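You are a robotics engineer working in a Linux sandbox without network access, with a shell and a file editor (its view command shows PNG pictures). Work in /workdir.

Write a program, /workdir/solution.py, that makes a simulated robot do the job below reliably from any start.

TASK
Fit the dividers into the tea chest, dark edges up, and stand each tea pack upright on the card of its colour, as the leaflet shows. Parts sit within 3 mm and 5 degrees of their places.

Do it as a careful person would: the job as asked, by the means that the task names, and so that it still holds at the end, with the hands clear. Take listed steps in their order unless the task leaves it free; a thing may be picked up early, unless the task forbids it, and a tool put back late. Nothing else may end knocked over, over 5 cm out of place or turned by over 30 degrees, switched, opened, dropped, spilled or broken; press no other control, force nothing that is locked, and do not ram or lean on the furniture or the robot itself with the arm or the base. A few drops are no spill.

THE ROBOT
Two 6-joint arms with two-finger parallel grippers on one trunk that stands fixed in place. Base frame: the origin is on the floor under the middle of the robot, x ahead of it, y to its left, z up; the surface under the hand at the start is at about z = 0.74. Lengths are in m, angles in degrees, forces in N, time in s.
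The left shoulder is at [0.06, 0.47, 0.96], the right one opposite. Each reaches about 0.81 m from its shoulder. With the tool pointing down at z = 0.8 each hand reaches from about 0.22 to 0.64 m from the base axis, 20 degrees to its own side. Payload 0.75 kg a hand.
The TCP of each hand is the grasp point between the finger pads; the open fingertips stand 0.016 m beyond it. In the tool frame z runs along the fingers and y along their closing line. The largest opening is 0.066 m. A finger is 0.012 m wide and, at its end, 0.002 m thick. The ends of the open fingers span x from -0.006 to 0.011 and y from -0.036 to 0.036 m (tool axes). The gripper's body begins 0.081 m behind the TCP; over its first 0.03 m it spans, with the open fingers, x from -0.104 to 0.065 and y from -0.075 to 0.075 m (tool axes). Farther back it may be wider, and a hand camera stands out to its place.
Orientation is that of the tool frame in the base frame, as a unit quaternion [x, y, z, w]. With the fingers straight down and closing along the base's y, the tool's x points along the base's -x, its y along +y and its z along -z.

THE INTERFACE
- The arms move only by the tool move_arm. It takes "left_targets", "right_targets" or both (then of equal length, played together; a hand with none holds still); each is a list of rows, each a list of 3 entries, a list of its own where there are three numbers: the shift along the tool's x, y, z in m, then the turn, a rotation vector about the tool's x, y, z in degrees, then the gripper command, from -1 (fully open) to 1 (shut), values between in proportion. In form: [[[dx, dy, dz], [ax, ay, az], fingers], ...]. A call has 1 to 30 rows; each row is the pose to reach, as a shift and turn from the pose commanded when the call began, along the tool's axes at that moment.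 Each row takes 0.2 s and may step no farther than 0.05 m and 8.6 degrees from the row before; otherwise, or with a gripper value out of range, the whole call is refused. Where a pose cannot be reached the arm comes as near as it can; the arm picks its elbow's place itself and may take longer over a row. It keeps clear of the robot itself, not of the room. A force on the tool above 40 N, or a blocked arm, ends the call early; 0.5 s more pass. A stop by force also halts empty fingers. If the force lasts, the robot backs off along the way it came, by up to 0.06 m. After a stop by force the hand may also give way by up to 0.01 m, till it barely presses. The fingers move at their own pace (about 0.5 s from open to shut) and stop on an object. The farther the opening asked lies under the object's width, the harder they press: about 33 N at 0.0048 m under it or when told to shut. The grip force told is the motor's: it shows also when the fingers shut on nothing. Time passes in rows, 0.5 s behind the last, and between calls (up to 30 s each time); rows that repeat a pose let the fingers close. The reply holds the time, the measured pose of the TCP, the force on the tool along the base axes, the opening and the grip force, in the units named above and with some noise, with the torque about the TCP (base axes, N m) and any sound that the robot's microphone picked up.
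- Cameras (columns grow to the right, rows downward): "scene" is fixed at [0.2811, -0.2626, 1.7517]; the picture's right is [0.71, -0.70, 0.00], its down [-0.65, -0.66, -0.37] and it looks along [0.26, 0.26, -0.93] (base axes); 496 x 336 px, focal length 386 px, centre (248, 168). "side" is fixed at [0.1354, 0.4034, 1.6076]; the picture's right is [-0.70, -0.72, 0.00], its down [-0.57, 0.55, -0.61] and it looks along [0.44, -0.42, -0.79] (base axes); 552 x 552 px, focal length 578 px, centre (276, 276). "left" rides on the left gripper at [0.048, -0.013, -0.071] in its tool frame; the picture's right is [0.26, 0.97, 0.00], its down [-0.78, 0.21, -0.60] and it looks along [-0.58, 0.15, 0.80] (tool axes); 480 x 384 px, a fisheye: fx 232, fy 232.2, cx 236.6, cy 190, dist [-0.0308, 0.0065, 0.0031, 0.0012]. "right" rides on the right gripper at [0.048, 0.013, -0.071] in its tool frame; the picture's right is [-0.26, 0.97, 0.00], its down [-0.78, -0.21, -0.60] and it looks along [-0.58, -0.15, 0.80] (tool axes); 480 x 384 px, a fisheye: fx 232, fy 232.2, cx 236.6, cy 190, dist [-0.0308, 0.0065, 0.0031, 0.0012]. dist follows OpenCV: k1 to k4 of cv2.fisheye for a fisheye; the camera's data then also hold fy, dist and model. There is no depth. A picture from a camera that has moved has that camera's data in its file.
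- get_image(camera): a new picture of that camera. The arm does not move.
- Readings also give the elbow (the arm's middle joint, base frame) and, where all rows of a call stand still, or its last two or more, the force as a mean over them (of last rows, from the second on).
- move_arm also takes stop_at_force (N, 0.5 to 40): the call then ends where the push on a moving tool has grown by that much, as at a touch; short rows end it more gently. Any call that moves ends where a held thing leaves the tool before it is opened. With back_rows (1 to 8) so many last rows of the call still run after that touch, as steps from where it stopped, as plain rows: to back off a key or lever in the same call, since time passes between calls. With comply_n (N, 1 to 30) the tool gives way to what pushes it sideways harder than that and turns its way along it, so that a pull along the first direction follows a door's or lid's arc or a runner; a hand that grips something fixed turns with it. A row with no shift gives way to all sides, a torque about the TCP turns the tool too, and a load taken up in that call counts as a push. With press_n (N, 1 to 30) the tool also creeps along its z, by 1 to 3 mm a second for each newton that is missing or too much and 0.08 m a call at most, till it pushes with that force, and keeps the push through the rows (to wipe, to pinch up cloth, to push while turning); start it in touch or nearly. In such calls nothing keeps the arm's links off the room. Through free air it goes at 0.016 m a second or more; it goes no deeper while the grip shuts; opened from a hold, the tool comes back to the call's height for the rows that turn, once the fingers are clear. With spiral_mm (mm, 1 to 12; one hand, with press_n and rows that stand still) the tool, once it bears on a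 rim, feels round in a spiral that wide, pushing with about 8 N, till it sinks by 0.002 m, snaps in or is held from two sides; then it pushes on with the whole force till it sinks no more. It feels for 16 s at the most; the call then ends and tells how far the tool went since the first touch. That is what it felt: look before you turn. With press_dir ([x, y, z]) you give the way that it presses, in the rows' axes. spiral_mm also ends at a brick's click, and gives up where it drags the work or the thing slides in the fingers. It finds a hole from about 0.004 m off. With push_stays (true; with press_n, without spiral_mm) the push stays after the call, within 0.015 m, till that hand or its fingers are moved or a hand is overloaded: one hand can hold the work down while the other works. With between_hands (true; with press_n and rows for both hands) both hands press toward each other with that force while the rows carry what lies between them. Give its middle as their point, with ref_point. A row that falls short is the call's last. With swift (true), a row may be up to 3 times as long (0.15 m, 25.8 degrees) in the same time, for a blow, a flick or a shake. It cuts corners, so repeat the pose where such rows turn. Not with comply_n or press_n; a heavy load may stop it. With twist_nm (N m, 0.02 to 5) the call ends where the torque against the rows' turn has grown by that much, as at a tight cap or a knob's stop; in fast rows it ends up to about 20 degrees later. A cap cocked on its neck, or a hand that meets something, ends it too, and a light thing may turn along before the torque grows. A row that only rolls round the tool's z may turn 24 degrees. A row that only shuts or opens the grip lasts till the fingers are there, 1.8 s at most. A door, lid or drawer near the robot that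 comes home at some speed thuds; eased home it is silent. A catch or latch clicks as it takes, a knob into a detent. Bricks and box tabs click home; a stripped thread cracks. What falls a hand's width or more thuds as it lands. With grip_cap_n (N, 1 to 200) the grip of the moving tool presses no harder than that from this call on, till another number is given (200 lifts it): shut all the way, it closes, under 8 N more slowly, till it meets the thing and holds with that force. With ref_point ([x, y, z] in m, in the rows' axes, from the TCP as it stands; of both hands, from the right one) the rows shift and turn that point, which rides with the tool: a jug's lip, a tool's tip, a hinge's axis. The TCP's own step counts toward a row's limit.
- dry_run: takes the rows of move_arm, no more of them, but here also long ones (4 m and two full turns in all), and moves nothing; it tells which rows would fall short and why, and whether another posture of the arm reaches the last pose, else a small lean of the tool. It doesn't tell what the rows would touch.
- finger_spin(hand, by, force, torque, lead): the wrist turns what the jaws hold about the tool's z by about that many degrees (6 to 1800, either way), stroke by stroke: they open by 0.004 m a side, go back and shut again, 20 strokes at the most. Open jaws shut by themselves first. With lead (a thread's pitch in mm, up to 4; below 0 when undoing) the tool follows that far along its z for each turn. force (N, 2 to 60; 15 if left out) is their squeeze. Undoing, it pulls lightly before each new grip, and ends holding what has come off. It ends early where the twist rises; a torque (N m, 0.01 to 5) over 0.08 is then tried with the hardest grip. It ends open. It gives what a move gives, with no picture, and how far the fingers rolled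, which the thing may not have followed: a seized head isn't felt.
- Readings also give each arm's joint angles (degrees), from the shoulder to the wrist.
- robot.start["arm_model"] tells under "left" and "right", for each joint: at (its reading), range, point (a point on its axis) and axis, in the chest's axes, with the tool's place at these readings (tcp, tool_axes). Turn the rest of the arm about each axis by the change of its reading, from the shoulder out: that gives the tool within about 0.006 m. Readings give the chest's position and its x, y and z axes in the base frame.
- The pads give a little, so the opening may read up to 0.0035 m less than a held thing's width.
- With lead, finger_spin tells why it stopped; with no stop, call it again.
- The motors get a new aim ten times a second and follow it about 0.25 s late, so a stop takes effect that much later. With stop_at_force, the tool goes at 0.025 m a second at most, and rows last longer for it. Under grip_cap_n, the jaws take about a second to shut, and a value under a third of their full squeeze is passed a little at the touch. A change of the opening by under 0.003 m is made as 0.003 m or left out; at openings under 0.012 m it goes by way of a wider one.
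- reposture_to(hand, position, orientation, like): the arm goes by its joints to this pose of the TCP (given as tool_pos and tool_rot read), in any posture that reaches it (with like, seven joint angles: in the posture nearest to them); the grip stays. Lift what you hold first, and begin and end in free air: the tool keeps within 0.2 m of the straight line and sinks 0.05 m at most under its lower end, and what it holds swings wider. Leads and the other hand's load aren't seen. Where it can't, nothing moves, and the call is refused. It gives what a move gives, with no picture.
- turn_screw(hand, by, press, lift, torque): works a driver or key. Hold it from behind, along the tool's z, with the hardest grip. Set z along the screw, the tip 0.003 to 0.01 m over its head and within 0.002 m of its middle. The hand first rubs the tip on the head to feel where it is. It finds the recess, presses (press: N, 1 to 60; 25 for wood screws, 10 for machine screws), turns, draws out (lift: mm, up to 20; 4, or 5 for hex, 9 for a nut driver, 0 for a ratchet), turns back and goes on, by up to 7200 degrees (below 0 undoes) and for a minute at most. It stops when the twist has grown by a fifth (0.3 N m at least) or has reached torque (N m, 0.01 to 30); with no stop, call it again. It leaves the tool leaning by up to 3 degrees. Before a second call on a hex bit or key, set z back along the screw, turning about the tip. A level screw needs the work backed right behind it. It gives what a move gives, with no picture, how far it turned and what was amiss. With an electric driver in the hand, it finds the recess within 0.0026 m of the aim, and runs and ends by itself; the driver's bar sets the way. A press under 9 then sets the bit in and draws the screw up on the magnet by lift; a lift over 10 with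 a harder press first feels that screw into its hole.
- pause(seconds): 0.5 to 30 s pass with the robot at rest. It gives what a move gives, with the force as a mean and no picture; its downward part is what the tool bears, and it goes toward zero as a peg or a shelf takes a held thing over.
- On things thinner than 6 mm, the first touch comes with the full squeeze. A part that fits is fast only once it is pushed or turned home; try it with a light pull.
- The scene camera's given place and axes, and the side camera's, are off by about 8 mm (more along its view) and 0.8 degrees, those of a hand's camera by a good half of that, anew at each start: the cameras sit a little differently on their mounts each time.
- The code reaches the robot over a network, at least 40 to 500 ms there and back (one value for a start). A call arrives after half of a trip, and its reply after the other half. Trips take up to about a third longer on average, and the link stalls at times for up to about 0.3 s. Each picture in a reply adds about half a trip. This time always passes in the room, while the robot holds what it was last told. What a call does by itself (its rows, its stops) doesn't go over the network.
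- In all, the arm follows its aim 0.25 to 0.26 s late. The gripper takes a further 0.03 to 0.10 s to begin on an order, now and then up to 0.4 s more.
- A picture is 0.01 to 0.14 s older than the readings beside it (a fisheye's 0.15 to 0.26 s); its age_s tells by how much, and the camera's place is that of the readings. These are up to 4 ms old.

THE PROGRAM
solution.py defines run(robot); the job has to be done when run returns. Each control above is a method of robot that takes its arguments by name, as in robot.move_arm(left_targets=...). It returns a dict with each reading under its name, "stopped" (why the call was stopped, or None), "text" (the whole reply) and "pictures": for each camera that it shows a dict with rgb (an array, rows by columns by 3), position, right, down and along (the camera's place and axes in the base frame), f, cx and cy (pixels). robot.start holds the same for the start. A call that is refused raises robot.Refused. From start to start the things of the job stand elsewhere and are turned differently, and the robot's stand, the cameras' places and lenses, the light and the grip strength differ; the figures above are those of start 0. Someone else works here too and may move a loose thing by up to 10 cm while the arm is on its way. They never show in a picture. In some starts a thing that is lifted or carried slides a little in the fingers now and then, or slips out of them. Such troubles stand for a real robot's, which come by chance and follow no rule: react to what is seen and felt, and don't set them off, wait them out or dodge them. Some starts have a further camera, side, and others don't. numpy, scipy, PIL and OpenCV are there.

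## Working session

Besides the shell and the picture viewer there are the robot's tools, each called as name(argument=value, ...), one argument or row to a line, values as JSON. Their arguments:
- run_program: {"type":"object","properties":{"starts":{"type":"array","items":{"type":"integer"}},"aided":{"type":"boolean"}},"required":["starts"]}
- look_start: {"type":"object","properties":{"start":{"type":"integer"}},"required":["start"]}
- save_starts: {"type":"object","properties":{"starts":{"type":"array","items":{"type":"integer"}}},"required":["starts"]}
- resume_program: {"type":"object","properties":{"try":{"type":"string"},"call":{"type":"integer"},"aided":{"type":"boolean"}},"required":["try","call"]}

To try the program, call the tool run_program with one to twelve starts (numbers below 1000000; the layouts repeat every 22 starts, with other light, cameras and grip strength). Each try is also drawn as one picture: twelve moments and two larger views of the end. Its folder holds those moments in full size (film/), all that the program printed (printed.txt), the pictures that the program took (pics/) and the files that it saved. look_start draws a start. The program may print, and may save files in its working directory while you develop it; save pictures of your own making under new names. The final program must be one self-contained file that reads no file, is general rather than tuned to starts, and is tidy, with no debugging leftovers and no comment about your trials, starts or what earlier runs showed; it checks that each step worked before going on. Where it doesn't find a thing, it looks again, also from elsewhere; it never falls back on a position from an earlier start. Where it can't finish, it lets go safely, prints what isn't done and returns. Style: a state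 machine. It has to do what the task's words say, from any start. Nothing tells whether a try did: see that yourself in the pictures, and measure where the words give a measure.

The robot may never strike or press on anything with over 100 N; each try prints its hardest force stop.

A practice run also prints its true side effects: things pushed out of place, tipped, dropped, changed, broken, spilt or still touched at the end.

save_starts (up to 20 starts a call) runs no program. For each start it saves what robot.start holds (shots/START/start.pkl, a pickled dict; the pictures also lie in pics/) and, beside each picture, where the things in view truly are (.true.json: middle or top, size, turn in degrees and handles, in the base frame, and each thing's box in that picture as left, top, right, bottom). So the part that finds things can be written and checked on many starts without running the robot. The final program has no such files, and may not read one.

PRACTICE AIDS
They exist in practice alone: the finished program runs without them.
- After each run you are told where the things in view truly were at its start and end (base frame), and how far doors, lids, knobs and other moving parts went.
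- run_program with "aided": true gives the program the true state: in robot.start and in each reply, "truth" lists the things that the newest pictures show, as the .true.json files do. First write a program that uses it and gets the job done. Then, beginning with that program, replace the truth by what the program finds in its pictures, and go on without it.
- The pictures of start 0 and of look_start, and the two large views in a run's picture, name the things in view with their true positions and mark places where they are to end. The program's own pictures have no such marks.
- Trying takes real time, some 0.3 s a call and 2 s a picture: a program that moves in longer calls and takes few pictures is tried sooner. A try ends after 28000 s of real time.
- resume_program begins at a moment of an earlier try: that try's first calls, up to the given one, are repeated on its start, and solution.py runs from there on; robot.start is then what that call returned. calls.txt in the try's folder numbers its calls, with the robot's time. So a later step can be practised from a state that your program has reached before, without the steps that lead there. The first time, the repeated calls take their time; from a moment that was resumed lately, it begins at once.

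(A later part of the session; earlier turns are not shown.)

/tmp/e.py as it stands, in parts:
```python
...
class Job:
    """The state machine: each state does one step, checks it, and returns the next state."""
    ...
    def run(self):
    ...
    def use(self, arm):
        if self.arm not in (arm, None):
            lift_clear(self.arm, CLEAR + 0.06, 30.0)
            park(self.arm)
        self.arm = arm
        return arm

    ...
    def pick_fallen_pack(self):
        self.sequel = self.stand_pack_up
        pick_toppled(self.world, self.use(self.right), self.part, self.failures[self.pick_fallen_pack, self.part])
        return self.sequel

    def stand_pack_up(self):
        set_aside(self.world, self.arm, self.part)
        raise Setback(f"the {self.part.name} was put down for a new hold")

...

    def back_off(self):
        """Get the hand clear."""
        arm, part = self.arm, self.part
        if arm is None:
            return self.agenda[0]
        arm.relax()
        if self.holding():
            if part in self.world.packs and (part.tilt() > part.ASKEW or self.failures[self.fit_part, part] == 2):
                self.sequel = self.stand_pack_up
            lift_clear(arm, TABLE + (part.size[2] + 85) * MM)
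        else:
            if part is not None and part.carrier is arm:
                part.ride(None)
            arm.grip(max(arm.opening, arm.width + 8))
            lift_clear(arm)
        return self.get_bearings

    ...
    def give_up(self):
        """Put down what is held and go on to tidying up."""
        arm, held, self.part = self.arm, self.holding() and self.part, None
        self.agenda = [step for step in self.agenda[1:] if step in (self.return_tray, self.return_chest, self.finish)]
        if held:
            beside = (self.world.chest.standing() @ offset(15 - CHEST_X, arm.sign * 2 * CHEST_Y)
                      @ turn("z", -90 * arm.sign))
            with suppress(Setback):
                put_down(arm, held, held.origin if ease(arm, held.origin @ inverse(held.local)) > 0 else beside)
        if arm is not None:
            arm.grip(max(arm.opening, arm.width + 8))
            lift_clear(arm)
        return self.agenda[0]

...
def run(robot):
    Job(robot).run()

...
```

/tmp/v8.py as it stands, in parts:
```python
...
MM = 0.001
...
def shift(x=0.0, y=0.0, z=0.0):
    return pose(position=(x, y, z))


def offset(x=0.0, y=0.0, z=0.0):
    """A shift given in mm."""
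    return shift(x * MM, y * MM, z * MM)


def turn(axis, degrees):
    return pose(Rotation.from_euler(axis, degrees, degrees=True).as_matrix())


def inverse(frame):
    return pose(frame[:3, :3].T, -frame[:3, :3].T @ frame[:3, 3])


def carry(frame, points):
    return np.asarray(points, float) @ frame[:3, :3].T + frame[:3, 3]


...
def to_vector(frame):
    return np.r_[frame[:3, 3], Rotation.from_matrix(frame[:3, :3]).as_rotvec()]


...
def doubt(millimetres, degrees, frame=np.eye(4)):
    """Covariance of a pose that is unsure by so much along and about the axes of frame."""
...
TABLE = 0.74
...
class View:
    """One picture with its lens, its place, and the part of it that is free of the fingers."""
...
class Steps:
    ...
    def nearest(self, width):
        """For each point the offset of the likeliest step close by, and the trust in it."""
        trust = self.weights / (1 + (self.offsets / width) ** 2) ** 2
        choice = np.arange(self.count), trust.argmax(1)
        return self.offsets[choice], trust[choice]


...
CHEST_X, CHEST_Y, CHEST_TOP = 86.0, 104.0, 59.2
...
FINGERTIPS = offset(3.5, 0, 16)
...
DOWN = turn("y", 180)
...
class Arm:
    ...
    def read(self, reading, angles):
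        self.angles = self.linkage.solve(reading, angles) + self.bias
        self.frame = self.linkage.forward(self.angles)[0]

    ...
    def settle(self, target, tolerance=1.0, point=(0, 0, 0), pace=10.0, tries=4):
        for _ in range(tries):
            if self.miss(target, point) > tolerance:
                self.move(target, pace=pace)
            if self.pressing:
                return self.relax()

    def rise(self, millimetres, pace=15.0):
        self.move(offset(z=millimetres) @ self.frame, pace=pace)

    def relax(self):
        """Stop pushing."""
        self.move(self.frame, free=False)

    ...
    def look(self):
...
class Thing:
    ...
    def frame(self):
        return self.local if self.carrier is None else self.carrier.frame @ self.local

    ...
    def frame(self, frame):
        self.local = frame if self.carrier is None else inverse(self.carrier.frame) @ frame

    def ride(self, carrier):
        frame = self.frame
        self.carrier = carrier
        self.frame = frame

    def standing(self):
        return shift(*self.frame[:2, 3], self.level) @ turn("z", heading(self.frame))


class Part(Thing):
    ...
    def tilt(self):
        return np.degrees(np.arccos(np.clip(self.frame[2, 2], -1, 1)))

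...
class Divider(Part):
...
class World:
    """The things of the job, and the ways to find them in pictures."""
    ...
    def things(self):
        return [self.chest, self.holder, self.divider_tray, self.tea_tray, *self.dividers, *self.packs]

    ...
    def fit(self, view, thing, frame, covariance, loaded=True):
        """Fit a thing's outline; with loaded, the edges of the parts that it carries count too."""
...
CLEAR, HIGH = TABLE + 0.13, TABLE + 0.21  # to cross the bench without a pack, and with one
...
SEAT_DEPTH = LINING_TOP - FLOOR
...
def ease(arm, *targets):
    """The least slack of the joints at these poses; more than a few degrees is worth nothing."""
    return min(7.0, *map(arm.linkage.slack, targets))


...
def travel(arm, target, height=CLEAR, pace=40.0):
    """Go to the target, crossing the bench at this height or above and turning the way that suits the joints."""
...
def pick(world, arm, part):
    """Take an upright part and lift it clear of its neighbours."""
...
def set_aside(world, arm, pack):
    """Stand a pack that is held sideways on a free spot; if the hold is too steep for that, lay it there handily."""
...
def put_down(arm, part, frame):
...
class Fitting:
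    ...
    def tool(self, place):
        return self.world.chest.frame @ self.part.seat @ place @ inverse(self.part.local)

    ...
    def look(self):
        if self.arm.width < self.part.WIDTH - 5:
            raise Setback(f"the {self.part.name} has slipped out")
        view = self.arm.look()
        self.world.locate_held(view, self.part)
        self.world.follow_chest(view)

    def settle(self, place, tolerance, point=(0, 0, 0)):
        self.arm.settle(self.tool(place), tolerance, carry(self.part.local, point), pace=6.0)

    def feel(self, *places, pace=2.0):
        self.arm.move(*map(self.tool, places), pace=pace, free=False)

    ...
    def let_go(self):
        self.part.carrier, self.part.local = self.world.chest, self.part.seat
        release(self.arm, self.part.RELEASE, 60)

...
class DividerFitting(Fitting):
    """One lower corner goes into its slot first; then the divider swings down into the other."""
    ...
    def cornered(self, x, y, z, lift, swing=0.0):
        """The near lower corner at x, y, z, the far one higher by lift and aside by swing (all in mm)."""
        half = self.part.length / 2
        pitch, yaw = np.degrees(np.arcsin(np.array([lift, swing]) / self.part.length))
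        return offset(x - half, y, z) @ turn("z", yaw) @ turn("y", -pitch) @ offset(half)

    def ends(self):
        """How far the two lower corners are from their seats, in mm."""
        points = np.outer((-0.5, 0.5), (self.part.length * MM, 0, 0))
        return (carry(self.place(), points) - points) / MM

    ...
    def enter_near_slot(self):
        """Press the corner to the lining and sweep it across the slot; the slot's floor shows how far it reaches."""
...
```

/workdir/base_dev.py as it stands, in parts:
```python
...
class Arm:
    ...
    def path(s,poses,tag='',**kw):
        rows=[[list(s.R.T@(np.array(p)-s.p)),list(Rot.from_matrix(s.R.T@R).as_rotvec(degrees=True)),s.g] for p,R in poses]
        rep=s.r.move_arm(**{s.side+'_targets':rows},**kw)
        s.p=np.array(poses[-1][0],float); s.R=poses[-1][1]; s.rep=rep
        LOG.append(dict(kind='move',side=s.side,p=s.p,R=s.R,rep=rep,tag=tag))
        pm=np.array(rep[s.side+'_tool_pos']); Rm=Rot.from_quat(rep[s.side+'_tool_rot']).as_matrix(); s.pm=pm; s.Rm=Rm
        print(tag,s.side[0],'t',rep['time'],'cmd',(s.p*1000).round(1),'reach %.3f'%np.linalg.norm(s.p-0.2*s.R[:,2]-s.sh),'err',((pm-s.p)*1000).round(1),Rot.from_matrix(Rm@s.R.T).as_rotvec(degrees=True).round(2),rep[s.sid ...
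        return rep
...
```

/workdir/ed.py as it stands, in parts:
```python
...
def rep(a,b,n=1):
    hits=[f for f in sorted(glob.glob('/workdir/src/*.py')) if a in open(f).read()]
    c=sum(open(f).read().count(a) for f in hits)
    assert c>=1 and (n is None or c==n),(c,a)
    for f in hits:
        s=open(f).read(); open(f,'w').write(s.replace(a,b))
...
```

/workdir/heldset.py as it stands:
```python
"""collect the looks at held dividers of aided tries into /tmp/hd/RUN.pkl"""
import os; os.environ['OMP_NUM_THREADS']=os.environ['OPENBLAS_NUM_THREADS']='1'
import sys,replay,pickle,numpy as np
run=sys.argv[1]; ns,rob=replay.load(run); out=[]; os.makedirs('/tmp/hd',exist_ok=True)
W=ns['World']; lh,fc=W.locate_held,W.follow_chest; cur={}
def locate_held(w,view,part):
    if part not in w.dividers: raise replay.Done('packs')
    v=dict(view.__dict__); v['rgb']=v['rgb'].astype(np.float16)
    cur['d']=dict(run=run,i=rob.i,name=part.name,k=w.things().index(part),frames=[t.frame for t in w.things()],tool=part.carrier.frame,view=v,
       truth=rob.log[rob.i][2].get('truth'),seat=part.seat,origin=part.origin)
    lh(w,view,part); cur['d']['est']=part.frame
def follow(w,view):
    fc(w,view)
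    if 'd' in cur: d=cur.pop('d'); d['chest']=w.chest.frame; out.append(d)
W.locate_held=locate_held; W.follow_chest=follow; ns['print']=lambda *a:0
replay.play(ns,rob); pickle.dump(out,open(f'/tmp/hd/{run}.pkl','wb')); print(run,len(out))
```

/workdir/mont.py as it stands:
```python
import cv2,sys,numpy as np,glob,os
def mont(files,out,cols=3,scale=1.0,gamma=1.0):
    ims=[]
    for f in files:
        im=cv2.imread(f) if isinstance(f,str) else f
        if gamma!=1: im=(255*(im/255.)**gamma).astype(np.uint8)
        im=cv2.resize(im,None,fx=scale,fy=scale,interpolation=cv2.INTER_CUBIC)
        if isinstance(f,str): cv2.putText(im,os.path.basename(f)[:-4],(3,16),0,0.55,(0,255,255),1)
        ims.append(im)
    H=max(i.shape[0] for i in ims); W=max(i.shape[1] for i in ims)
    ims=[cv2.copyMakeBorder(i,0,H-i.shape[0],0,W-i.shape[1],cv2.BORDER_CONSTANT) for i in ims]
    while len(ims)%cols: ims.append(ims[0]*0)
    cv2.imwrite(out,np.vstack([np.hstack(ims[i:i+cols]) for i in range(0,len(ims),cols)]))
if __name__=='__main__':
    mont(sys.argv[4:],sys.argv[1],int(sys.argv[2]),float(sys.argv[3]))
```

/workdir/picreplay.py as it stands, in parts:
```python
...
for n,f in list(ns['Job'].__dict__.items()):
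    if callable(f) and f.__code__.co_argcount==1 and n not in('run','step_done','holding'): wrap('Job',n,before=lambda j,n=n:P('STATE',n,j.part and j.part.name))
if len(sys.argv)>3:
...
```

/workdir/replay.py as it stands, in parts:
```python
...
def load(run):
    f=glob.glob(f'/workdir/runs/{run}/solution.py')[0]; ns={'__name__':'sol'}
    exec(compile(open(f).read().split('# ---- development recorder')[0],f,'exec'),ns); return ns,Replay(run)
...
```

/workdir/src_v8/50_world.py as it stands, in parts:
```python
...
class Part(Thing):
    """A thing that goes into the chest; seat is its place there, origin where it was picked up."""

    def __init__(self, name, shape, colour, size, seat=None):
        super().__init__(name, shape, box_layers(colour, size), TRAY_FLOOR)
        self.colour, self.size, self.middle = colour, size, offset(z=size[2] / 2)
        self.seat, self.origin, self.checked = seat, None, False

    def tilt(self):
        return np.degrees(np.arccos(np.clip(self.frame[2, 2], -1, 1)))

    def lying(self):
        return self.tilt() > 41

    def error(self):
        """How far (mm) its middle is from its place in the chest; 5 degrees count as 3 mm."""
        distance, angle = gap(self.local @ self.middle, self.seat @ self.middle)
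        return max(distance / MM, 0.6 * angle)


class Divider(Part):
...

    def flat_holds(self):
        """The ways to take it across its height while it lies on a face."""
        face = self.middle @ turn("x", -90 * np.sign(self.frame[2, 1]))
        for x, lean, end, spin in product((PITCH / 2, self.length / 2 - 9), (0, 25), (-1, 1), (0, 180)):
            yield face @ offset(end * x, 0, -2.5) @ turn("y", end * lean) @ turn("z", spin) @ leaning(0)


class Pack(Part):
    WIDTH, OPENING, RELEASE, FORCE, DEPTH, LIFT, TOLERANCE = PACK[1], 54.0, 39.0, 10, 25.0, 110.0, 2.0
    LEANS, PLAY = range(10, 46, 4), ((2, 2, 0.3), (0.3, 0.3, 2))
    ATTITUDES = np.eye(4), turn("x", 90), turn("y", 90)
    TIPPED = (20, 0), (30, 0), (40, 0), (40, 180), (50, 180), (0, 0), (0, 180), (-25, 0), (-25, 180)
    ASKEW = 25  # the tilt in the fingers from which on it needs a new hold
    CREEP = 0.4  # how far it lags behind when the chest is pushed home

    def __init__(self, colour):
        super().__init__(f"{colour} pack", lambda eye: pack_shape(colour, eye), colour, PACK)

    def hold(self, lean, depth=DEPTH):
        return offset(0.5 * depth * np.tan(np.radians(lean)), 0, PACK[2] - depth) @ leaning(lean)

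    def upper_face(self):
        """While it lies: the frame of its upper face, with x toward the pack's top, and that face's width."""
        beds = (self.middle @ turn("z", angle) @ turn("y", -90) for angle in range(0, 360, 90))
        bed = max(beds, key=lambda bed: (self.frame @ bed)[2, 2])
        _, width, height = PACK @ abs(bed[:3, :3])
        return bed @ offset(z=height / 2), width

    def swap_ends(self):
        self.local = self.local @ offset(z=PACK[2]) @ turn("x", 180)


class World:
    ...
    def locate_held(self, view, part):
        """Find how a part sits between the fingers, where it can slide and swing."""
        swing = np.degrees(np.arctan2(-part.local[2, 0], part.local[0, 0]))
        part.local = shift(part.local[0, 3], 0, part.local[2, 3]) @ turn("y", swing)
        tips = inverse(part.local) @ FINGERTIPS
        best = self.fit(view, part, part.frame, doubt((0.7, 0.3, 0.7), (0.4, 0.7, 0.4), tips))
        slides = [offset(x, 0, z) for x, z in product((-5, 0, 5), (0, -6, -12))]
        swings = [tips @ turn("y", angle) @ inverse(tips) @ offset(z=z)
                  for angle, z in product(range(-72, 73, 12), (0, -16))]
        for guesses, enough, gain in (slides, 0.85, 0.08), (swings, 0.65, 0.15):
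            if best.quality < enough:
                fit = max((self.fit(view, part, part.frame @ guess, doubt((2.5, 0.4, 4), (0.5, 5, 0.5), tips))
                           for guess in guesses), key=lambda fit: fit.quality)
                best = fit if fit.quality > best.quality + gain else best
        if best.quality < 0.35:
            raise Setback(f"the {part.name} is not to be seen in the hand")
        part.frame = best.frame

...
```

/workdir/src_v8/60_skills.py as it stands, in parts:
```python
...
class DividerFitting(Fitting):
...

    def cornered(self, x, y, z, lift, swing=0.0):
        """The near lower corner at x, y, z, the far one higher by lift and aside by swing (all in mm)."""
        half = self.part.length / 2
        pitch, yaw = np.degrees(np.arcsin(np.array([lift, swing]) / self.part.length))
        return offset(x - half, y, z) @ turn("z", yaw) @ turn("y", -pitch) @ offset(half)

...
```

```bash
cd /workdir && sed -i "s/^replay.play(ns,rob)/import types; ns['REC']=type('R',(),{'log':property(lambda s:rob.log[:rob.i+1])})()\nreplay.play(ns,rob)/" heldset.py && ls runs | grep -E "^053_" | xargs -P2 -n1 python3 heldset.py | tr '\n' ' '; rm -f x.txt
cat > t_hd.py <<'E'
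"""t_hd.py NAME [glob]: track held dividers through the stored looks with the sources' locate_held (+ variant file)"""
import os; os.environ['OMP_NUM_THREADS']=os.environ['OPENBLAS_NUM_THREADS']='1'
from lib import *
import lib,glob,types
from multiprocessing import Pool
name=sys.argv[1]
if os.path.exists(f'/tmp/var_{name}.py'): exec(open(f'/tmp/var_{name}.py').read(),lib.__dict__)
def err(d,frame,part):
    ch=[t for t in d['truth'] if t['name']=='tea chest']; ts=[t for t in d['truth'] if t['name'].endswith('t divider') or t['name']=='long divider']
    if not ch or not ts: return None
    mid=(frame@part.middle)[:3,3]; t=min(ts,key=lambda t:np.linalg.norm(t['centre']-mid)+abs(t['size'][0]-part.length*MM))
    S=d['chest']@d['seat']; T=shift(*ch[0]['centre'][:2],TABLE)@turn('z',ch[0]['yaw']+90)@d['seat']
    e=(carry(inverse(S),mid)-carry(inverse(T),t['centre']))/MM
    h=np.diff(t['foot_top_z'])[0]/MM; L=part.length; th=np.degrees(np.arcsin(min(1,h/np.hypot(L,46.3)))-np.arctan2(46.3,L))
    p=np.degrees(np.arcsin((inverse(S)@frame)[2,0])); return np.r_[e,(p-th) if th>1.5 else abs(p)-th,th]
def one(f):
    out=[]; last=None
    for d in pickle.load(open(f,'rb')):
        w=World()
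        for t,F in zip(w.things(),d['frames']): t.frame=F
        part=w.things()[d['k']]; part.ride(types.SimpleNamespace(frame=d['tool']))
        key=(d['k'],d['origin'].tobytes())
        if last and last[0]==key: part.local=last[1]
        v=View.__new__(View); v.__dict__=d['view']; v.rgb=v.rgb.astype(np.float32)
        t0=time.time(); before=err(d,part.frame,part)
        if name=='log': part.frame=d['est']
        else:
            try: w.locate_held(v,part)
            except Setback: print('LOST',d['run'],d['i'])
        last=key,part.local; e=err(d,part.frame,part)
        if e is not None: out.append((d['run'],d['i'],d['name'],e,before,time.time()-t0))
    return out
if __name__=='__main__':
    R=sum(Pool(2).map(one,sorted(glob.glob(f'/tmp/hd/{sys.argv[2] if len(sys.argv)>2 else "*"}.pkl')),1),[]); pickle.dump(R,open(f'/tmp/res_{name}.pkl','wb'))
    for lab,S in (('long',[r for r in R if 'long' in r[2] and r[0]<'053']),('short',[r for r in R if 'long' not in r[2]]),('053',[r for r in R if r[0]>'053'])):
        if not S: continue
        E=np.array([r[3] for r in S])[:,:4]; print(name,lab,len(S),'mean',E.mean(0),'sd',E.std(0),'bad x',(abs(E[:,0])>3).sum(),'z',(abs(E[:,2])>3.5).sum(),'pitch',(abs(E[:,3])>2.5).sum(),'t %.2f'%np.mean([r[5] for r in S]))
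E
python3 t_hd.py log; cat > hdbad.py <<'E'
import pickle,sys,numpy as np,itertools
np.set_printoptions(suppress=True,precision=1)
R=pickle.load(open(f'/tmp/res_{sys.argv[1]}.pkl','rb'))
B=[r for r in R if abs(r[3][0])>3 or abs(r[3][2])>3.5 or abs(r[3][3])>2.5]
for k,g in itertools.groupby(B,lambda r:(r[0],r[2])):
    g=list(g); print(*k,[r[1] for r in g],'before',g[0][4][[0,2,3]],'after',g[0][3][[0,2,3]])
E
python3 hdbad.py log
```

```text
log long 260 mean [-0.49 -0.28  0.64  0.06] sd [1.   0.46 1.55 0.85] bad x 5 z 11 pitch 6 t 0.00
log short 752 mean [-0.21 -0.11  0.6   0.38] sd [0.65 0.5  1.03 0.85] bad x 1 z 18 pitch 11 t 0.00
035_start109 long divider [73, 77, 79, 82, 85] before [0.1 0.4 0.3] after [-1.4  9.   4.6]
035_start109 middle divider [113] before [ 0.4 -0.3  0.2] after [1.6 7.4 4.7]
035_start43 right divider [132, 138, 142, 145, 147] before [0.4 3.  4.7] after [1.6 3.8 4.4]
035_start73 left divider [196] before [-0.1  2.8  3.5] after [-4.4  2.3  0.1]
036_start80 long divider [71] before [-0.1  4.4 -0.3] after [ 0.   4.  -0.2]
036_start83 middle divider [129, 132] before [-0.1 -0.1  0.1] after [0.7 5.5 2.8]
036_start83 right divider [153] before [0.1 3.3 4.4] after [0.6 3.4 3.2]
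042_start102 middle divider [96, 100, 104, 106] before [-0.8  0.2  0. ] after [-0.4  4.1  1.3]
042_start102 left divider [158, 173] before [-0.4 -1.4  0.2] after [0.5 3.5 1.9]
042_start104 long divider [84] before [-0.   1.   0.3] after [3.9 1.3 0.1]
042_start98 middle divider [109] before [0.2 1.4 0.2] after [0.9 3.5 2.5]
043_start113 middle divider [94, 96] before [-0.   0.1 -0.2] after [-1.1  3.6 -1.1]
043_start118 middle divider [97] before [0.  0.9 0.1] after [1.1 4.4 3.4]
045_start131 long divider [79, 84, 86, 89, 92] before [-1.1  0.1  0. ] after [-2.1  7.6  4.3]
045_start70 long divider [65, 70, 72] before [-0.1  4.1  4.6] after [-1.1  7.4  3.4]
051_start146 right divider [130, 132] before [-0.1  1.2  0.8] after [0.3 4.6 3. ]Traceback (most recent call last):
  File "/workdir/heldset.py", line 17, in <module>
    replay.play(ns,rob); pickle.dump(out,open(f'/tmp/hd/{run}.pkl','wb')); print(run,len(out))
    ~~~~~~~~~~~^^^^^^^^
  File "/workdir/replay.py", line 23, in play
    try: ns['run'](rob)
         ~~~~~~~~~^^^^^
  File "/workdir/runs/053_start137/solution.py", line 1892, in run
    Job(robot).run()
    ~~~~~~~~~~~~~~^^
  File "/workdir/runs/053_start137/solution.py", line 1596, in run
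    state = state()
  File "/workdir/runs/053_start137/solution.py", line 1914, in <lambda>
    _init(self,robot); self.exp=lambda:_exp(self); self.agenda=[self.survey,self.bring_tray,self.bring_chest,self.exp]
                                       ~~~~^^^^^^
  File "/workdir/runs/053_start137/solution.py", line 1909, in _exp
    print('X',name,dz,dy,'IN' if t['foot_top_z'][1]<0.8425 else 'out',t['foot_top_z'],F.ends()[:,2].round(0),F.ends()[1,1].round(1),'lean %.0f'%-np.degrees(to_vector(inverse(d.local)@FINGERTIPS@DOWN)[4]),file=open('x.txt','a'))
    ~~~~~^^^^^^^^^^^^^^^^^^^^^^^^^^^^^^^^^^^^^^^^^^^^^^^^^^^^^^^^^^^^^^^^^^^^^^^^^^^^^^^^^^^^^^^^^^^^^^^^^^^^^^^^^^^^^^^^^^^^^^^^^^^^^^^^^^^^^^^^^^^^^^^^^^^^^^^^^^^^^^^^^^^^^^^^^^^^^^^^^^^^^^^^^^^^^^^^^^^^^^^^^^^^^^^^^^^^^^^^^^
TypeError: <lambda>() got an unexpected keyword argument 'file'
Traceback (most recent call last):
  File "/workdir/heldset.py", line 17, in <module>
    replay.play(ns,rob); pickle.dump(out,open(f'/tmp/hd/{run}.pkl','wb')); print(run,len(out))
    ~~~~~~~~~~~^^^^^^^^
  File "/workdir/replay.py", line 23, in play
    try: ns['run'](rob)
         ~~~~~~~~~^^^^^
  File "/workdir/runs/053_start115/solution.py", line 1892, in run
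    Job(robot).run()
    ~~~~~~~~~~~~~~^^
  File "/workdir/runs/053_start115/solution.py", line 1596, in run
    state = state()
  File "/workdir/runs/053_start115/solution.py", line 1914, in <lambda>
    _init(self,robot); self.exp=lambda:_exp(self); self.agenda=[self.survey,self.bring_tray,self.bring_chest,self.exp]
                                       ~~~~^^^^^^
  File "/workdir/runs/053_start115/solution.py", line 1909, in _exp
    print('X',name,dz,dy,'IN' if t['foot_top_z'][1]<0.8425 else 'out',t['foot_top_z'],F.ends()[:,2].round(0),F.ends()[1,1].round(1),'lean %.0f'%-np.degrees(to_vector(inverse(d.local)@FINGERTIPS@DOWN)[4]),file=open('x.txt','a'))
    ~~~~~^^^^^^^^^^^^^^^^^^^^^^^^^^^^^^^^^^^^^^^^^^^^^^^^^^^^^^^^^^^^^^^^^^^^^^^^^^^^^^^^^^^^^^^^^^^^^^^^^^^^^^^^^^^^^^^^^^^^^^^^^^^^^^^^^^^^^^^^^^^^^^^^^^^^^^^^^^^^^^^^^^^^^^^^^^^^^^^^^^^^^^^^^^^^^^^^^^^^^^^^^^^^^^^^^^^^^^^^^^
TypeError: <lambda>() got an unexpected keyword argument 'file'
Traceback (most recent call last):
  File "/workdir/heldset.py", line 17, in <module>
    replay.play(ns,rob); pickle.dump(out,open(f'/tmp/hd/{run}.pkl','wb')); print(run,len(out))
    ~~~~~~~~~~~^^^^^^^^
  File "/workdir/replay.py", line 23, in play
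    try: ns['run'](rob)
         ~~~~~~~~~^^^^^
  File "/workdir/runs/053_start146/solution.py", line 1892, in run
    Job(robot).run()
    ~~~~~~~~~~~~~~^^
  File "/workdir/runs/053_start146/solution.py", line 1596, in run
    state = state()
  File "/workdir/runs/053_start146/solution.py", line 1914, in <lambda>
    _init(self,robot); self.exp=lambda:_exp(self); self.agenda=[self.survey,self.bring_tray,self.bring_chest,self.exp]
                                       ~~~~^^^^^^
  File "/workdir/runs/053_start146/solution.py", line 1909, in _exp
    print('X',name,dz,dy,'IN' if t['foot_top_z'][1]<0.8425 else 'out',t['foot_top_z'],F.ends()[:,2].round(0),F.ends()[1,1].round(1),'lean %.0f'%-np.degrees(to_vector(inverse(d.local)@FINGERTIPS@DOWN)[4]),file=open('x.txt','a'))
    ~~~~~^^^^^^^^^^^^^^^^^^^^^^^^^^^^^^^^^^^^^^^^^^^^^^^^^^^^^^^^^^^^^^^^^^^^^^^^^^^^^^^^^^^^^^^^^^^^^^^^^^^^^^^^^^^^^^^^^^^^^^^^^^^^^^^^^^^^^^^^^^^^^^^^^^^^^^^^^^^^^^^^^^^^^^^^^^^^^^^^^^^^^^^^^^^^^^^^^^^^^^^^^^^^^^^^^^^^^^^^^^
TypeError: <lambda>() got an unexpected keyword argument 'file'
Traceback (most recent call last):
  File "/workdir/heldset.py", line 17, in <module>
    replay.play(ns,rob); pickle.dump(out,open(f'/tmp/hd/{run}.pkl','wb')); print(run,len(out))
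    ~~~~~~~~~~~^^^^^^^^
  File "/workdir/replay.py", line 23, in play
    try: ns['run'](rob)
         ~~~~~~~~~^^^^^
  File "/workdir/runs/053_start5/solution.py", line 1892, in run
    Job(robot).run()
    ~~~~~~~~~~~~~~^^
  File "/workdir/runs/053_start5/solution.py", line 1596, in run
    state = state()
  File "/workdir/runs/053_start5/solution.py", line 1914, in <lambda>
    _init(self,robot); self.exp=lambda:_exp(self); self.agenda=[self.survey,self.bring_tray,self.bring_chest,self.exp]
                                       ~~~~^^^^^^
  File "/workdir/runs/053_start5/solution.py", line 1909, in _exp
    print('X',name,dz,dy,'IN' if t['foot_top_z'][1]<0.8425 else 'out',t['foot_top_z'],F.ends()[:,2].round(0),F.ends()[1,1].round(1),'lean %.0f'%-np.degrees(to_vector(inverse(d.local)@FINGERTIPS@DOWN)[4]),file=open('x.txt','a'))
    ~~~~~^^^^^^^^^^^^^^^^^^^^^^^^^^^^^^^^^^^^^^^^^^^^^^^^^^^^^^^^^^^^^^^^^^^^^^^^^^^^^^^^^^^^^^^^^^^^^^^^^^^^^^^^^^^^^^^^^^^^^^^^^^^^^^^^^^^^^^^^^^^^^^^^^^^^^^^^^^^^^^^^^^^^^^^^^^^^^^^^^^^^^^^^^^^^^^^^^^^^^^^^^^^^^^^^^^^^^^^^^^
TypeError: <lambda>() got an unexpected keyword argument 'file'
Traceback (most recent call last):
  File "/workdir/heldset.py", line 17, in <module>
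    replay.play(ns,rob); pickle.dump(out,open(f'/tmp/hd/{run}.pkl','wb')); print(run,len(out))
    ~~~~~~~~~~~^^^^^^^^
  File "/workdir/replay.py", line 23, in play
    try: ns['run'](rob)
         ~~~~~~~~~^^^^^
  File "/workdir/runs/053_start8/solution.py", line 1892, in run
    Job(robot).run()
    ~~~~~~~~~~~~~~^^
  File "/workdir/runs/053_start8/solution.py", line 1596, in run
    state = state()
  File "/workdir/runs/053_start8/solution.py", line 1914, in <lambda>
    _init(self,robot); self.exp=lambda:_exp(self); self.agenda=[self.survey,self.bring_tray,self.bring_chest,self.exp]
                                       ~~~~^^^^^^
  File "/workdir/runs/053_start8/solution.py", line 1909, in _exp
    print('X',name,dz,dy,'IN' if t['foot_top_z'][1]<0.8425 else 'out',t['foot_top_z'],F.ends()[:,2].round(0),F.ends()[1,1].round(1),'lean %.0f'%-np.degrees(to_vector(inverse(d.local)@FINGERTIPS@DOWN)[4]),file=open('x.txt','a'))
    ~~~~~^^^^^^^^^^^^^^^^^^^^^^^^^^^^^^^^^^^^^^^^^^^^^^^^^^^^^^^^^^^^^^^^^^^^^^^^^^^^^^^^^^^^^^^^^^^^^^^^^^^^^^^^^^^^^^^^^^^^^^^^^^^^^^^^^^^^^^^^^^^^^^^^^^^^^^^^^^^^^^^^^^^^^^^^^^^^^^^^^^^^^^^^^^^^^^^^^^^^^^^^^^^^^^^^^^^^^^^^^^
TypeError: <lambda>() got an unexpected keyword argument 'file'
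Traceback (most recent call last):
  File "/workdir/heldset.py", line 17, in <module>
    replay.play(ns,rob); pickle.dump(out,open(f'/tmp/hd/{run}.pkl','wb')); print(run,len(out))
    ~~~~~~~~~~~^^^^^^^^
  File "/workdir/replay.py", line 23, in play
    try: ns['run'](rob)
         ~~~~~~~~~^^^^^
  File "/workdir/runs/053_start51/solution.py", line 1892, in run
    Job(robot).run()
    ~~~~~~~~~~~~~~^^
  File "/workdir/runs/053_start51/solution.py", line 1596, in run
    state = state()
  File "/workdir/runs/053_start51/solution.py", line 1914, in <lambda>
    _init(self,robot); self.exp=lambda:_exp(self); self.agenda=[self.survey,self.bring_tray,self.bring_chest,self.exp]
                                       ~~~~^^^^^^
  File "/workdir/runs/053_start51/solution.py", line 1909, in _exp
    print('X',name,dz,dy,'IN' if t['foot_top_z'][1]<0.8425 else 'out',t['foot_top_z'],F.ends()[:,2].round(0),F.ends()[1,1].round(1),'lean %.0f'%-np.degrees(to_vector(inverse(d.local)@FINGERTIPS@DOWN)[4]),file=open('x.txt','a'))
    ~~~~~^^^^^^^^^^^^^^^^^^^^^^^^^^^^^^^^^^^^^^^^^^^^^^^^^^^^^^^^^^^^^^^^^^^^^^^^^^^^^^^^^^^^^^^^^^^^^^^^^^^^^^^^^^^^^^^^^^^^^^^^^^^^^^^^^^^^^^^^^^^^^^^^^^^^^^^^^^^^^^^^^^^^^^^^^^^^^^^^^^^^^^^^^^^^^^^^^^^^^^^^^^^^^^^^^^^^^^^^^^
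TypeError: <lambda>() got an unexpected keyword argument 'file'
```

```bash
cd /workdir && sed -i "s/ns\['print'\]=lambda \*a:0/ns['print']=lambda *a,**k:0/" heldset.py && ls runs | grep -E "^053_" | xargs -P2 -n1 python3 heldset.py 2>&1 | tail -8 | cut -c1-100 | tr '\n' ' '; rm -f x.txt
cat > t_hd2.py <<'E'
import sys; sys.argv=['x','none']
from t_hd import *
def cands(f):
    out=[]
    for d in pickle.load(open(f,'rb')):
        w=World()
        for t,F in zip(w.things(),d['frames']): t.frame=F
        part=w.things()[d['k']]; part.ride(types.SimpleNamespace(frame=d['tool']))
        v=View.__new__(View); v.__dict__=d['view']; v.rgb=v.rgb.astype(np.float32)
        swing=np.degrees(np.arctan2(-part.local[2,0],part.local[0,0])); part.local=shift(part.local[0,3],0,part.local[2,3])@turn('y',swing)
        b=err(d,part.frame,part)
        if b is None: continue
        tips=inverse(part.local)@FINGERTIPS; G=[(np.eye(4),doubt((0.7,0.3,0.7),(0.4,0.7,0.4),tips))]
        G+=[(tips@turn('y',a)@inverse(tips),doubt((0.7,0.3,0.7),(0.4,3,0.4),tips)) for a in (0,-6,6)]
        G+=[(offset(x,0,z),doubt((2.5,0.4,4),(0.5,5,0.5),tips)) for x,z in product((0,-5,5),(0,-6,-12))]
        C=[]
        for g,c in G:
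            ft=w.fit(v,part,part.frame@g,c)
            if not ft.count: continue
            o,t=ft.steps.nearest(0.8); mv=to_vector(inverse(shift(*tips[:3,3]))@inverse(part.frame)@ft.frame@shift(*tips[:3,3]))
            C.append(np.r_[ft.found,ft.count,t.sum(),mv[[0,2]]/MM,np.degrees(mv[4]),err(d,ft.frame,part)[[0,2,3]]])
        out.append((d['run'],d['i'],d['name'],b[[0,2,3]],np.array(C)))
    return out
pickle.dump(sum(Pool(2).map(cands,sorted(glob.glob('/tmp/hd/*.pkl')),1),[]),open('/tmp/cands.pkl','wb'))
E
time python3 t_hd2.py 2>&1 | tail -5 | cut -c1-200
```

```text
053_start137 36 053_start115 34 053_start146 35 053_start5 38 053_start51 36 053_start8 36 
real	5m47.102s
user	10m46.937s
sys	0m8.371s
```

```bash
cd /workdir && cat > /tmp/r.py <<'E'
import pickle,numpy as np,itertools
np.set_printoptions(suppress=True,precision=1,linewidth=200)
D=[d for d in pickle.load(open('/tmp/cands.pkl','rb')) if len(d[4])==13]
def bad(e): return abs(e[0])>3 or abs(e[1]-.6)>3.2 or abs(e[2]-.2)>2.5
print(len(D),'prior bad',sum(bad(d[3]) for d in D))
def ev(rule,show=False):
    a=b=0; E=[]
    for d in D:
        k=rule(d[4]); e=d[4][k,6:]; E.append(e)
        if bad(e):
            if bad(d[3]): b+=1
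            else: a+=1
            if show and not bad(d[3]): print(d[:3],k,d[4][0,:3],d[4][k])
    return f'spoilt {a} unfixed {b} rms {np.sqrt((np.array(E)**2).mean(0)).round(2).tolist()}'
Q={'q':lambda C:C[:,0]/np.hypot(C[:,1],50),'share':lambda C:C[:,0]/np.hypot(C[:,1],25),'trust':lambda C:C[:,2]/np.hypot(C[:,1],50),'tshare':lambda C:C[:,2]/np.hypot(C[:,1],25)}
def mk(q,idx,gain,px=0,pz=0,pa=0):
    def rule(C):
        s=Q[q](C).copy(); s[1:]-=gain+px*abs(C[1:,3])+pz*np.maximum(C[1:,4],0)+pa*abs(C[1:,5]); return idx[np.argmax(s[idx])]
    return rule
old=[0,*range(4,13)]
print('tight',ev(lambda C:0)); print('now',ev(mk('q',old,.08),True))
for n,idx in (('old',old),('z',[0,4,5,6]),('swing+z',list(range(7))),('swing+z-',[0,1,2,3,5,6]),('all',list(range(13)))):
    for q in Q:
        print(n,q,*[f'| {g} '+ev(mk(q,idx,g)) for g in (.04,.08)])
E
python3 - < /tmp/r.py
```

```text
1227 prior bad 99
tight spoilt 0 unfixed 73 rms [0.92, 1.78, 1.11]
('035_start109', 113, 'middle divider') 10 [41.  54.  32.4] [54.  65.  38.3  1.5  5.7 -4.5  1.6  7.4  4.7]
('035_start109', 144, 'right divider') 12 [37.  59.  31.2] [47.  66.  41.2  2.6 -1.9 -4.5  2.6 -0.2  4.7]
('035_start69', 65, 'long divider') 12 [ 79.  161.   33.5] [ 98.  171.   51.5   5.2  -4.8  -5.1   4.3  -1.4   5.5]
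('036_start83', 129, 'middle divider') 11 [40. 69. 30.] [51.  62.  38.   0.9  4.5 -2.7  0.7  5.5  2.8]
('042_start102', 96, 'middle divider') 10 [52.  71.  28.1] [59.  69.  35.1  1.3  3.3 -1.2 -0.4  4.1  1.3]
('042_start104', 84, 'long divider') 4 [50.  75.  32.8] [59.  75.  39.2  3.9  0.3  0.2  3.9  1.2  0.1]
('043_start113', 94, 'middle divider') 11 [57.  78.  34.6] [68.  83.  41.6  0.7  3.3 -1.6 -0.2  4.2  1.5]
('043_start118', 97, 'middle divider') 11 [44.  60.  32.4] [50.  55.  36.4  1.3  2.2 -3.3  1.1  4.5  3.4]
('043_start118', 154, 'left divider') 10 [52.  63.  42.4] [62.  69.  46.4  1.5  1.4 -3.6  1.3  3.5  3.8]
('045_start131', 79, 'long divider') 10 [54.  83.  27.4] [60.  76.  32.9  0.7  5.8 -4.3 -2.1  7.6  4.3]
('051_start146', 130, 'right divider') 10 [42.  56.  23.6] [50.  59.  29.1  1.   2.5 -2.2  0.3  4.6  3. ]
('053_start137', 88, 'long divider') 4 [42.  79.  21.9] [51.  77.  30.9 -0.5  4.1 -3.3 -3.9  5.8  2.8]
('053_start137', 144, 'long divider') 10 [54.  81.  31.8] [58.  73.  35.3  0.8  5.3 -5.2 -2.   8.5  3.8]
('053_start51', 78, 'long divider') 5 [38.  75.  21.2] [51.  72.  29.5  1.4  3.4 -0.8 -1.4  4.2  0.6]
('053_start51', 105, 'long divider') 10 [39.  75.  27.6] [48.  72.  31.1  1.   3.1 -2.3 -1.3  4.3  0.9]
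('053_start51', 138, 'long divider') 4 [55. 82. 32.] [61.  76.  34.4  0.   4.5 -3.9 -3.3  6.2  2.7]
('053_start51', 159, 'long divider') 4 [53.  82.  30.8] [60.  76.  33.  -0.1  5.  -4.2 -3.9  6.2  2.5]
('053_start8', 61, 'long divider') 4 [44. 83. 24.] [51.  77.  32.3 -0.4  3.8 -2.4 -3.6  5.3  2.3]
('053_start8', 176, 'long divider') 10 [55.  86.  31.8] [63.  80.  42.   5.8  2.4 -0.9  4.8  3.   0.8]
now spoilt 19 unfixed 52 rms [1.0, 1.68, 1.1]
old q | 0.04 spoilt 57 unfixed 46 rms [1.3, 1.79, 1.23] | 0.08 spoilt 19 unfixed 52 rms [1.0, 1.68, 1.1]
old share | 0.04 spoilt 63 unfixed 47 rms [1.31, 1.86, 1.24] | 0.08 spoilt 26 unfixed 51 rms [1.04, 1.72, 1.13]
old trust | 0.04 spoilt 136 unfixed 49 rms [2.02, 1.95, 1.46] | 0.08 spoilt 42 unfixed 53 rms [1.44, 1.57, 1.12]
old tshare | 0.04 spoilt 137 unfixed 47 rms [2.02, 1.82, 1.46] | 0.08 spoilt 64 unfixed 52 rms [1.54, 1.68, 1.2]
z q | 0.04 spoilt 22 unfixed 44 rms [1.01, 1.64, 1.08] | 0.08 spoilt 10 unfixed 50 rms [0.92, 1.6, 1.03]
z share | 0.04 spoilt 31 unfixed 44 rms [1.07, 1.68, 1.07] | 0.08 spoilt 12 unfixed 48 rms [0.94, 1.61, 1.04]
z trust | 0.04 spoilt 78 unfixed 46 rms [1.36, 1.73, 1.23] | 0.08 spoilt 20 unfixed 56 rms [1.06, 1.57, 1.04]
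z tshare | 0.04 spoilt 86 unfixed 46 rms [1.41, 1.75, 1.25] | 0.08 spoilt 37 unfixed 55 rms [1.13, 1.66, 1.11]
swing+z q | 0.04 spoilt 22 unfixed 45 rms [1.0, 1.63, 1.1] | 0.08 spoilt 11 unfixed 51 rms [0.92, 1.61, 1.04]
swing+z share | 0.04 spoilt 32 unfixed 45 rms [1.06, 1.68, 1.1] | 0.08 spoilt 12 unfixed 49 rms [0.94, 1.62, 1.05]
swing+z trust | 0.04 spoilt 77 unfixed 46 rms [1.33, 1.72, 1.27] | 0.08 spoilt 22 unfixed 56 rms [1.06, 1.57, 1.07]
swing+z tshare | 0.04 spoilt 84 unfixed 46 rms [1.38, 1.74, 1.29] | 0.08 spoilt 39 unfixed 55 rms [1.12, 1.66, 1.13]
swing+z- q | 0.04 spoilt 15 unfixed 46 rms [0.96, 1.53, 1.07] | 0.08 spoilt 7 unfixed 52 rms [0.9, 1.56, 1.03]
swing+z- share | 0.04 spoilt 21 unfixed 46 rms [1.01, 1.56, 1.08] | 0.08 spoilt 8 unfixed 50 rms [0.92, 1.56, 1.04]
swing+z- trust | 0.04 spoilt 64 unfixed 44 rms [1.31, 1.54, 1.25] | 0.08 spoilt 20 unfixed 58 rms [1.06, 1.54, 1.08]
swing+z- tshare | 0.04 spoilt 74 unfixed 44 rms [1.37, 1.54, 1.28] | 0.08 spoilt 33 unfixed 57 rms [1.11, 1.58, 1.12]
all q | 0.04 spoilt 53 unfixed 47 rms [1.29, 1.77, 1.23] | 0.08 spoilt 19 unfixed 53 rms [1.0, 1.68, 1.1]
all share | 0.04 spoilt 60 unfixed 48 rms [1.3, 1.85, 1.24] | 0.08 spoilt 26 unfixed 52 rms [1.04, 1.72, 1.13]
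all trust | 0.04 spoilt 136 unfixed 49 rms [2.02, 1.95, 1.46] | 0.08 spoilt 42 unfixed 53 rms [1.44, 1.57, 1.12]
all tshare | 0.04 spoilt 136 unfixed 47 rms [2.02, 1.81, 1.46] | 0.08 spoilt 64 unfixed 52 rms [1.54, 1.67, 1.2]
```

```bash
cd /workdir && sed -i '/^print(.tight/,$d' /tmp/r.py && cat >> /tmp/r.py <<'E'
for n,idx in (('old',old),('z',[0,4,5,6]),('swing+z-',[0,1,2,3,5,6]),('sw0+z-',[0,1,5,6])):
    for px,pz in ((0.01,0.02),(0.02,0.02),(0.02,0.04)):
        print(n,px,pz,*[f'| {g} '+ev(mk('q',idx,g,px,pz)) for g in (.02,.04,.06)])
E
python3 - < /tmp/r.py
```

```text
1227 prior bad 99
old 0.01 0.02 | 0.02 spoilt 16 unfixed 38 rms [0.98, 1.41, 1.09] | 0.04 spoilt 10 unfixed 43 rms [0.93, 1.46, 1.07] | 0.06 spoilt 5 unfixed 45 rms [0.89, 1.49, 1.02]
old 0.02 0.02 | 0.02 spoilt 7 unfixed 40 rms [0.9, 1.44, 1.06] | 0.04 spoilt 2 unfixed 45 rms [0.88, 1.46, 1.03] | 0.06 spoilt 2 unfixed 49 rms [0.89, 1.49, 1.01]
old 0.02 0.04 | 0.02 spoilt 6 unfixed 40 rms [0.89, 1.4, 1.05] | 0.04 spoilt 1 unfixed 45 rms [0.88, 1.44, 1.02] | 0.06 spoilt 1 unfixed 50 rms [0.89, 1.48, 1.01]
z 0.01 0.02 | 0.02 spoilt 9 unfixed 39 rms [0.94, 1.41, 1.03] | 0.04 spoilt 5 unfixed 44 rms [0.9, 1.49, 1.03] | 0.06 spoilt 2 unfixed 47 rms [0.89, 1.51, 1.02]
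z 0.02 0.02 | 0.02 spoilt 4 unfixed 43 rms [0.9, 1.48, 1.04] | 0.04 spoilt 2 unfixed 47 rms [0.89, 1.51, 1.02] | 0.06 spoilt 2 unfixed 51 rms [0.89, 1.51, 1.02]
z 0.02 0.04 | 0.02 spoilt 2 unfixed 43 rms [0.89, 1.44, 1.02] | 0.04 spoilt 1 unfixed 48 rms [0.89, 1.48, 1.01] | 0.06 spoilt 1 unfixed 51 rms [0.89, 1.48, 1.0]
swing+z- 0.01 0.02 | 0.02 spoilt 7 unfixed 41 rms [0.9, 1.42, 1.06] | 0.04 spoilt 6 unfixed 48 rms [0.89, 1.5, 1.05] | 0.06 spoilt 3 unfixed 50 rms [0.89, 1.52, 1.02]
swing+z- 0.02 0.02 | 0.02 spoilt 6 unfixed 45 rms [0.9, 1.48, 1.06] | 0.04 spoilt 3 unfixed 50 rms [0.9, 1.51, 1.03] | 0.06 spoilt 3 unfixed 54 rms [0.9, 1.53, 1.02]
swing+z- 0.02 0.04 | 0.02 spoilt 4 unfixed 45 rms [0.89, 1.44, 1.04] | 0.04 spoilt 2 unfixed 50 rms [0.9, 1.49, 1.02] | 0.06 spoilt 2 unfixed 55 rms [0.9, 1.51, 1.01]
sw0+z- 0.01 0.02 | 0.02 spoilt 9 unfixed 40 rms [0.91, 1.43, 1.04] | 0.04 spoilt 6 unfixed 47 rms [0.89, 1.5, 1.04] | 0.06 spoilt 3 unfixed 50 rms [0.89, 1.52, 1.02]
sw0+z- 0.02 0.02 | 0.02 spoilt 6 unfixed 44 rms [0.9, 1.47, 1.04] | 0.04 spoilt 3 unfixed 50 rms [0.9, 1.52, 1.03] | 0.06 spoilt 3 unfixed 54 rms [0.9, 1.53, 1.03]
sw0+z- 0.02 0.04 | 0.02 spoilt 4 unfixed 44 rms [0.89, 1.43, 1.03] | 0.04 spoilt 2 unfixed 50 rms [0.9, 1.49, 1.01] | 0.06 spoilt 2 unfixed 54 rms [0.9, 1.5, 1.01]
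```

```bash
cd /workdir && cat > /tmp/p.py <<'E'
from ed import *
rep('''        """Find how a part sits between the fingers, where it can slide and swing."""
''','''        """Find how a part sits between the fingers, where it can slide and swing."""
        def merit(fit):
            slide = carry(inverse(part.frame) @ fit.frame, tips[:3, 3]) - tips[:3, 3]
            return fit.quality - part.slide_toll(slide / MM)

''')
rep("(slides, 0.85, 0.08), (swings, 0.65, 0.15)","(slides, 0.85, 0.0), (swings, 0.65, 0.07)")
rep('''                           for guess in guesses), key=lambda fit: fit.quality)
                best = fit if fit.quality > best.quality + gain else best''','''                           for guess in guesses), key=merit)
                best = fit if merit(fit) > best.quality + gain else best''')
rep('''    def error(self):
''','''    def slide_toll(self, slide):
        """How much better a fit has to be for such a slide (mm) in the fingers to be believed."""
        return 0.08

    def error(self):
''')
rep('''    def flat_holds(self):
''','''    def slide_toll(self, slide):
        """In its hard grip it seldom slides sideways or upward."""
        return min(0.25, 0.04 + 0.02 * abs(slide[0]) + 0.04 * max(0.0, slide[2]))

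    def flat_holds(self):
''')
rep('''    def cornered(self, x, y, z, lift, swing=0.0):
        """The near lower corner at x, y, z, the far one higher by lift and aside by swing (all in mm)."""''','''    def cornered(self, x, y, z, lift, swing=0.0, roll=0.0):
        """The near lower corner at x, y, z, the far one higher by lift and aside by swing (mm); roll is in degrees."""''')
rep('''@ turn("y", -pitch) @ offset(half)''','''@ turn("y", -pitch) @ turn("x", roll) @ offset(half)''')
# new hold for any part
rep('''    ASKEW = 25  # the tilt in the fingers from which on it needs a new hold
''','')
rep('''origin where it was picked up."""
''','''origin where it was picked up."""

    ASKEW = 25  # the tilt in the fingers from which on it needs a new hold
''')
rep('''    def stand_pack_up(self):
        set_aside(self.world, self.arm, self.part)
''','''    def put_part_down(self):
        if self.part in self.world.packs:
            set_aside(self.world, self.arm, self.part)
        else:
            put_down(self.arm, self.part, self.beside_chest())
''')
rep("self.stand_pack_up","self.put_part_down",2)
rep("if part in self.world.packs and (part.tilt() > part.ASKEW or","if self.sequel == self.fit_part and (part.tilt() > part.ASKEW or")
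rep('''            beside = (self.world.chest.standing() @ offset(15 - CHEST_X, arm.sign * 2 * CHEST_Y)
                      @ turn("z", -90 * arm.sign))
            with suppress(Setback):
                put_down(arm, held, held.origin if ease(arm, held.origin @ inverse(held.local)) > 0 else beside)
''','''            reached = ease(arm, held.origin @ inverse(held.local)) > 0
            with suppress(Setback):
                put_down(arm, held, held.origin if reached else self.beside_chest())
''')
rep('''    def back_off(self):
''','''    def beside_chest(self):
        side = self.arm.sign
        return self.world.chest.standing() @ offset(15 - CHEST_X, side * 2.1 * CHEST_Y) @ turn("z", -90 * side)

    def back_off(self):
''')
E
python3 - < /tmp/p.py; sed -i "s/'holding')/'holding','beside_chest')/" trace.py picreplay.py
cat > tail_far.py <<'E'

# ---- experiment: how much error do the far-slot sweeps bear
Divider.LEANS=(15,20,25)
def _paths(s):
    return {'old':((12,0,0),(8,0,0),(7,s,0),(5,-s,0),(4,s/2,0),(2,0,0)),
            'roll':((14,3.5,6),(8,3.5,6),(4,-4,6),(1,-3,4),(0,0,0))}
def _exp(self):
  arm=self.use(self.left); w=self.world
  for d,n in zip(w.dividers[:2],(4,2)):
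    self.part=d
    pick(w,arm,d); F=DividerFitting(w,arm,d); rng=np.random.default_rng(int(abs(d.origin[0,3])*1e6)); H=CLEAR
    for trial in range(n):
        dz,dy=rng.choice([-2,1,4]),rng.choice([-2.5,-1.5,1.5,2.5])
        for name in rng.permutation(list(_paths(2))):
            above=F.cornered(10,0,SEAT_DEPTH+20,32); travel(arm,F.tool(above),H,pace=25.0); H=0
            F.look(); F.settle(above,2.0); F.enter_near_slot(); c=w.chest.frame
            F.feel(*(F.cornered(-1.5,r/12,F.ENTRY,lift+dz,sw+dy,r) for lift,sw,r in _paths(2.0)[name])); F.look()
            t=min([t for t in REC.log[-1][2]['truth'] if t['name'].endswith(' divider')],key=lambda t:t['centre'][1])
            print('X',name,dz,dy,'IN' if t['foot_top_z'][1]<0.8425 else 'out',d.name[0],t['foot_top_z'],F.ends()[:,2].round(0),F.ends()[1,1].round(1),'lean %.0f'%-np.degrees(to_vector(inverse(d.local)@FINGERTIPS@DOWN)[4]),file=open('x.txt','a'))
            arm.relax(); arm.rise(30)
    F.run(); F.let_go()
_init=Job.__init__
def _i(self,robot):
    _init(self,robot); self.exp=lambda:_exp(self); self.agenda=[self.survey,self.bring_tray,self.bring_chest,self.exp]
Job.__init__=_i
Job.after_setback=lambda s,st:None
E
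cat src/90_job.py tail_far.py > /tmp/e.py; ./build.sh dev /tmp/e.py
```

```text
1959 solution.py
```

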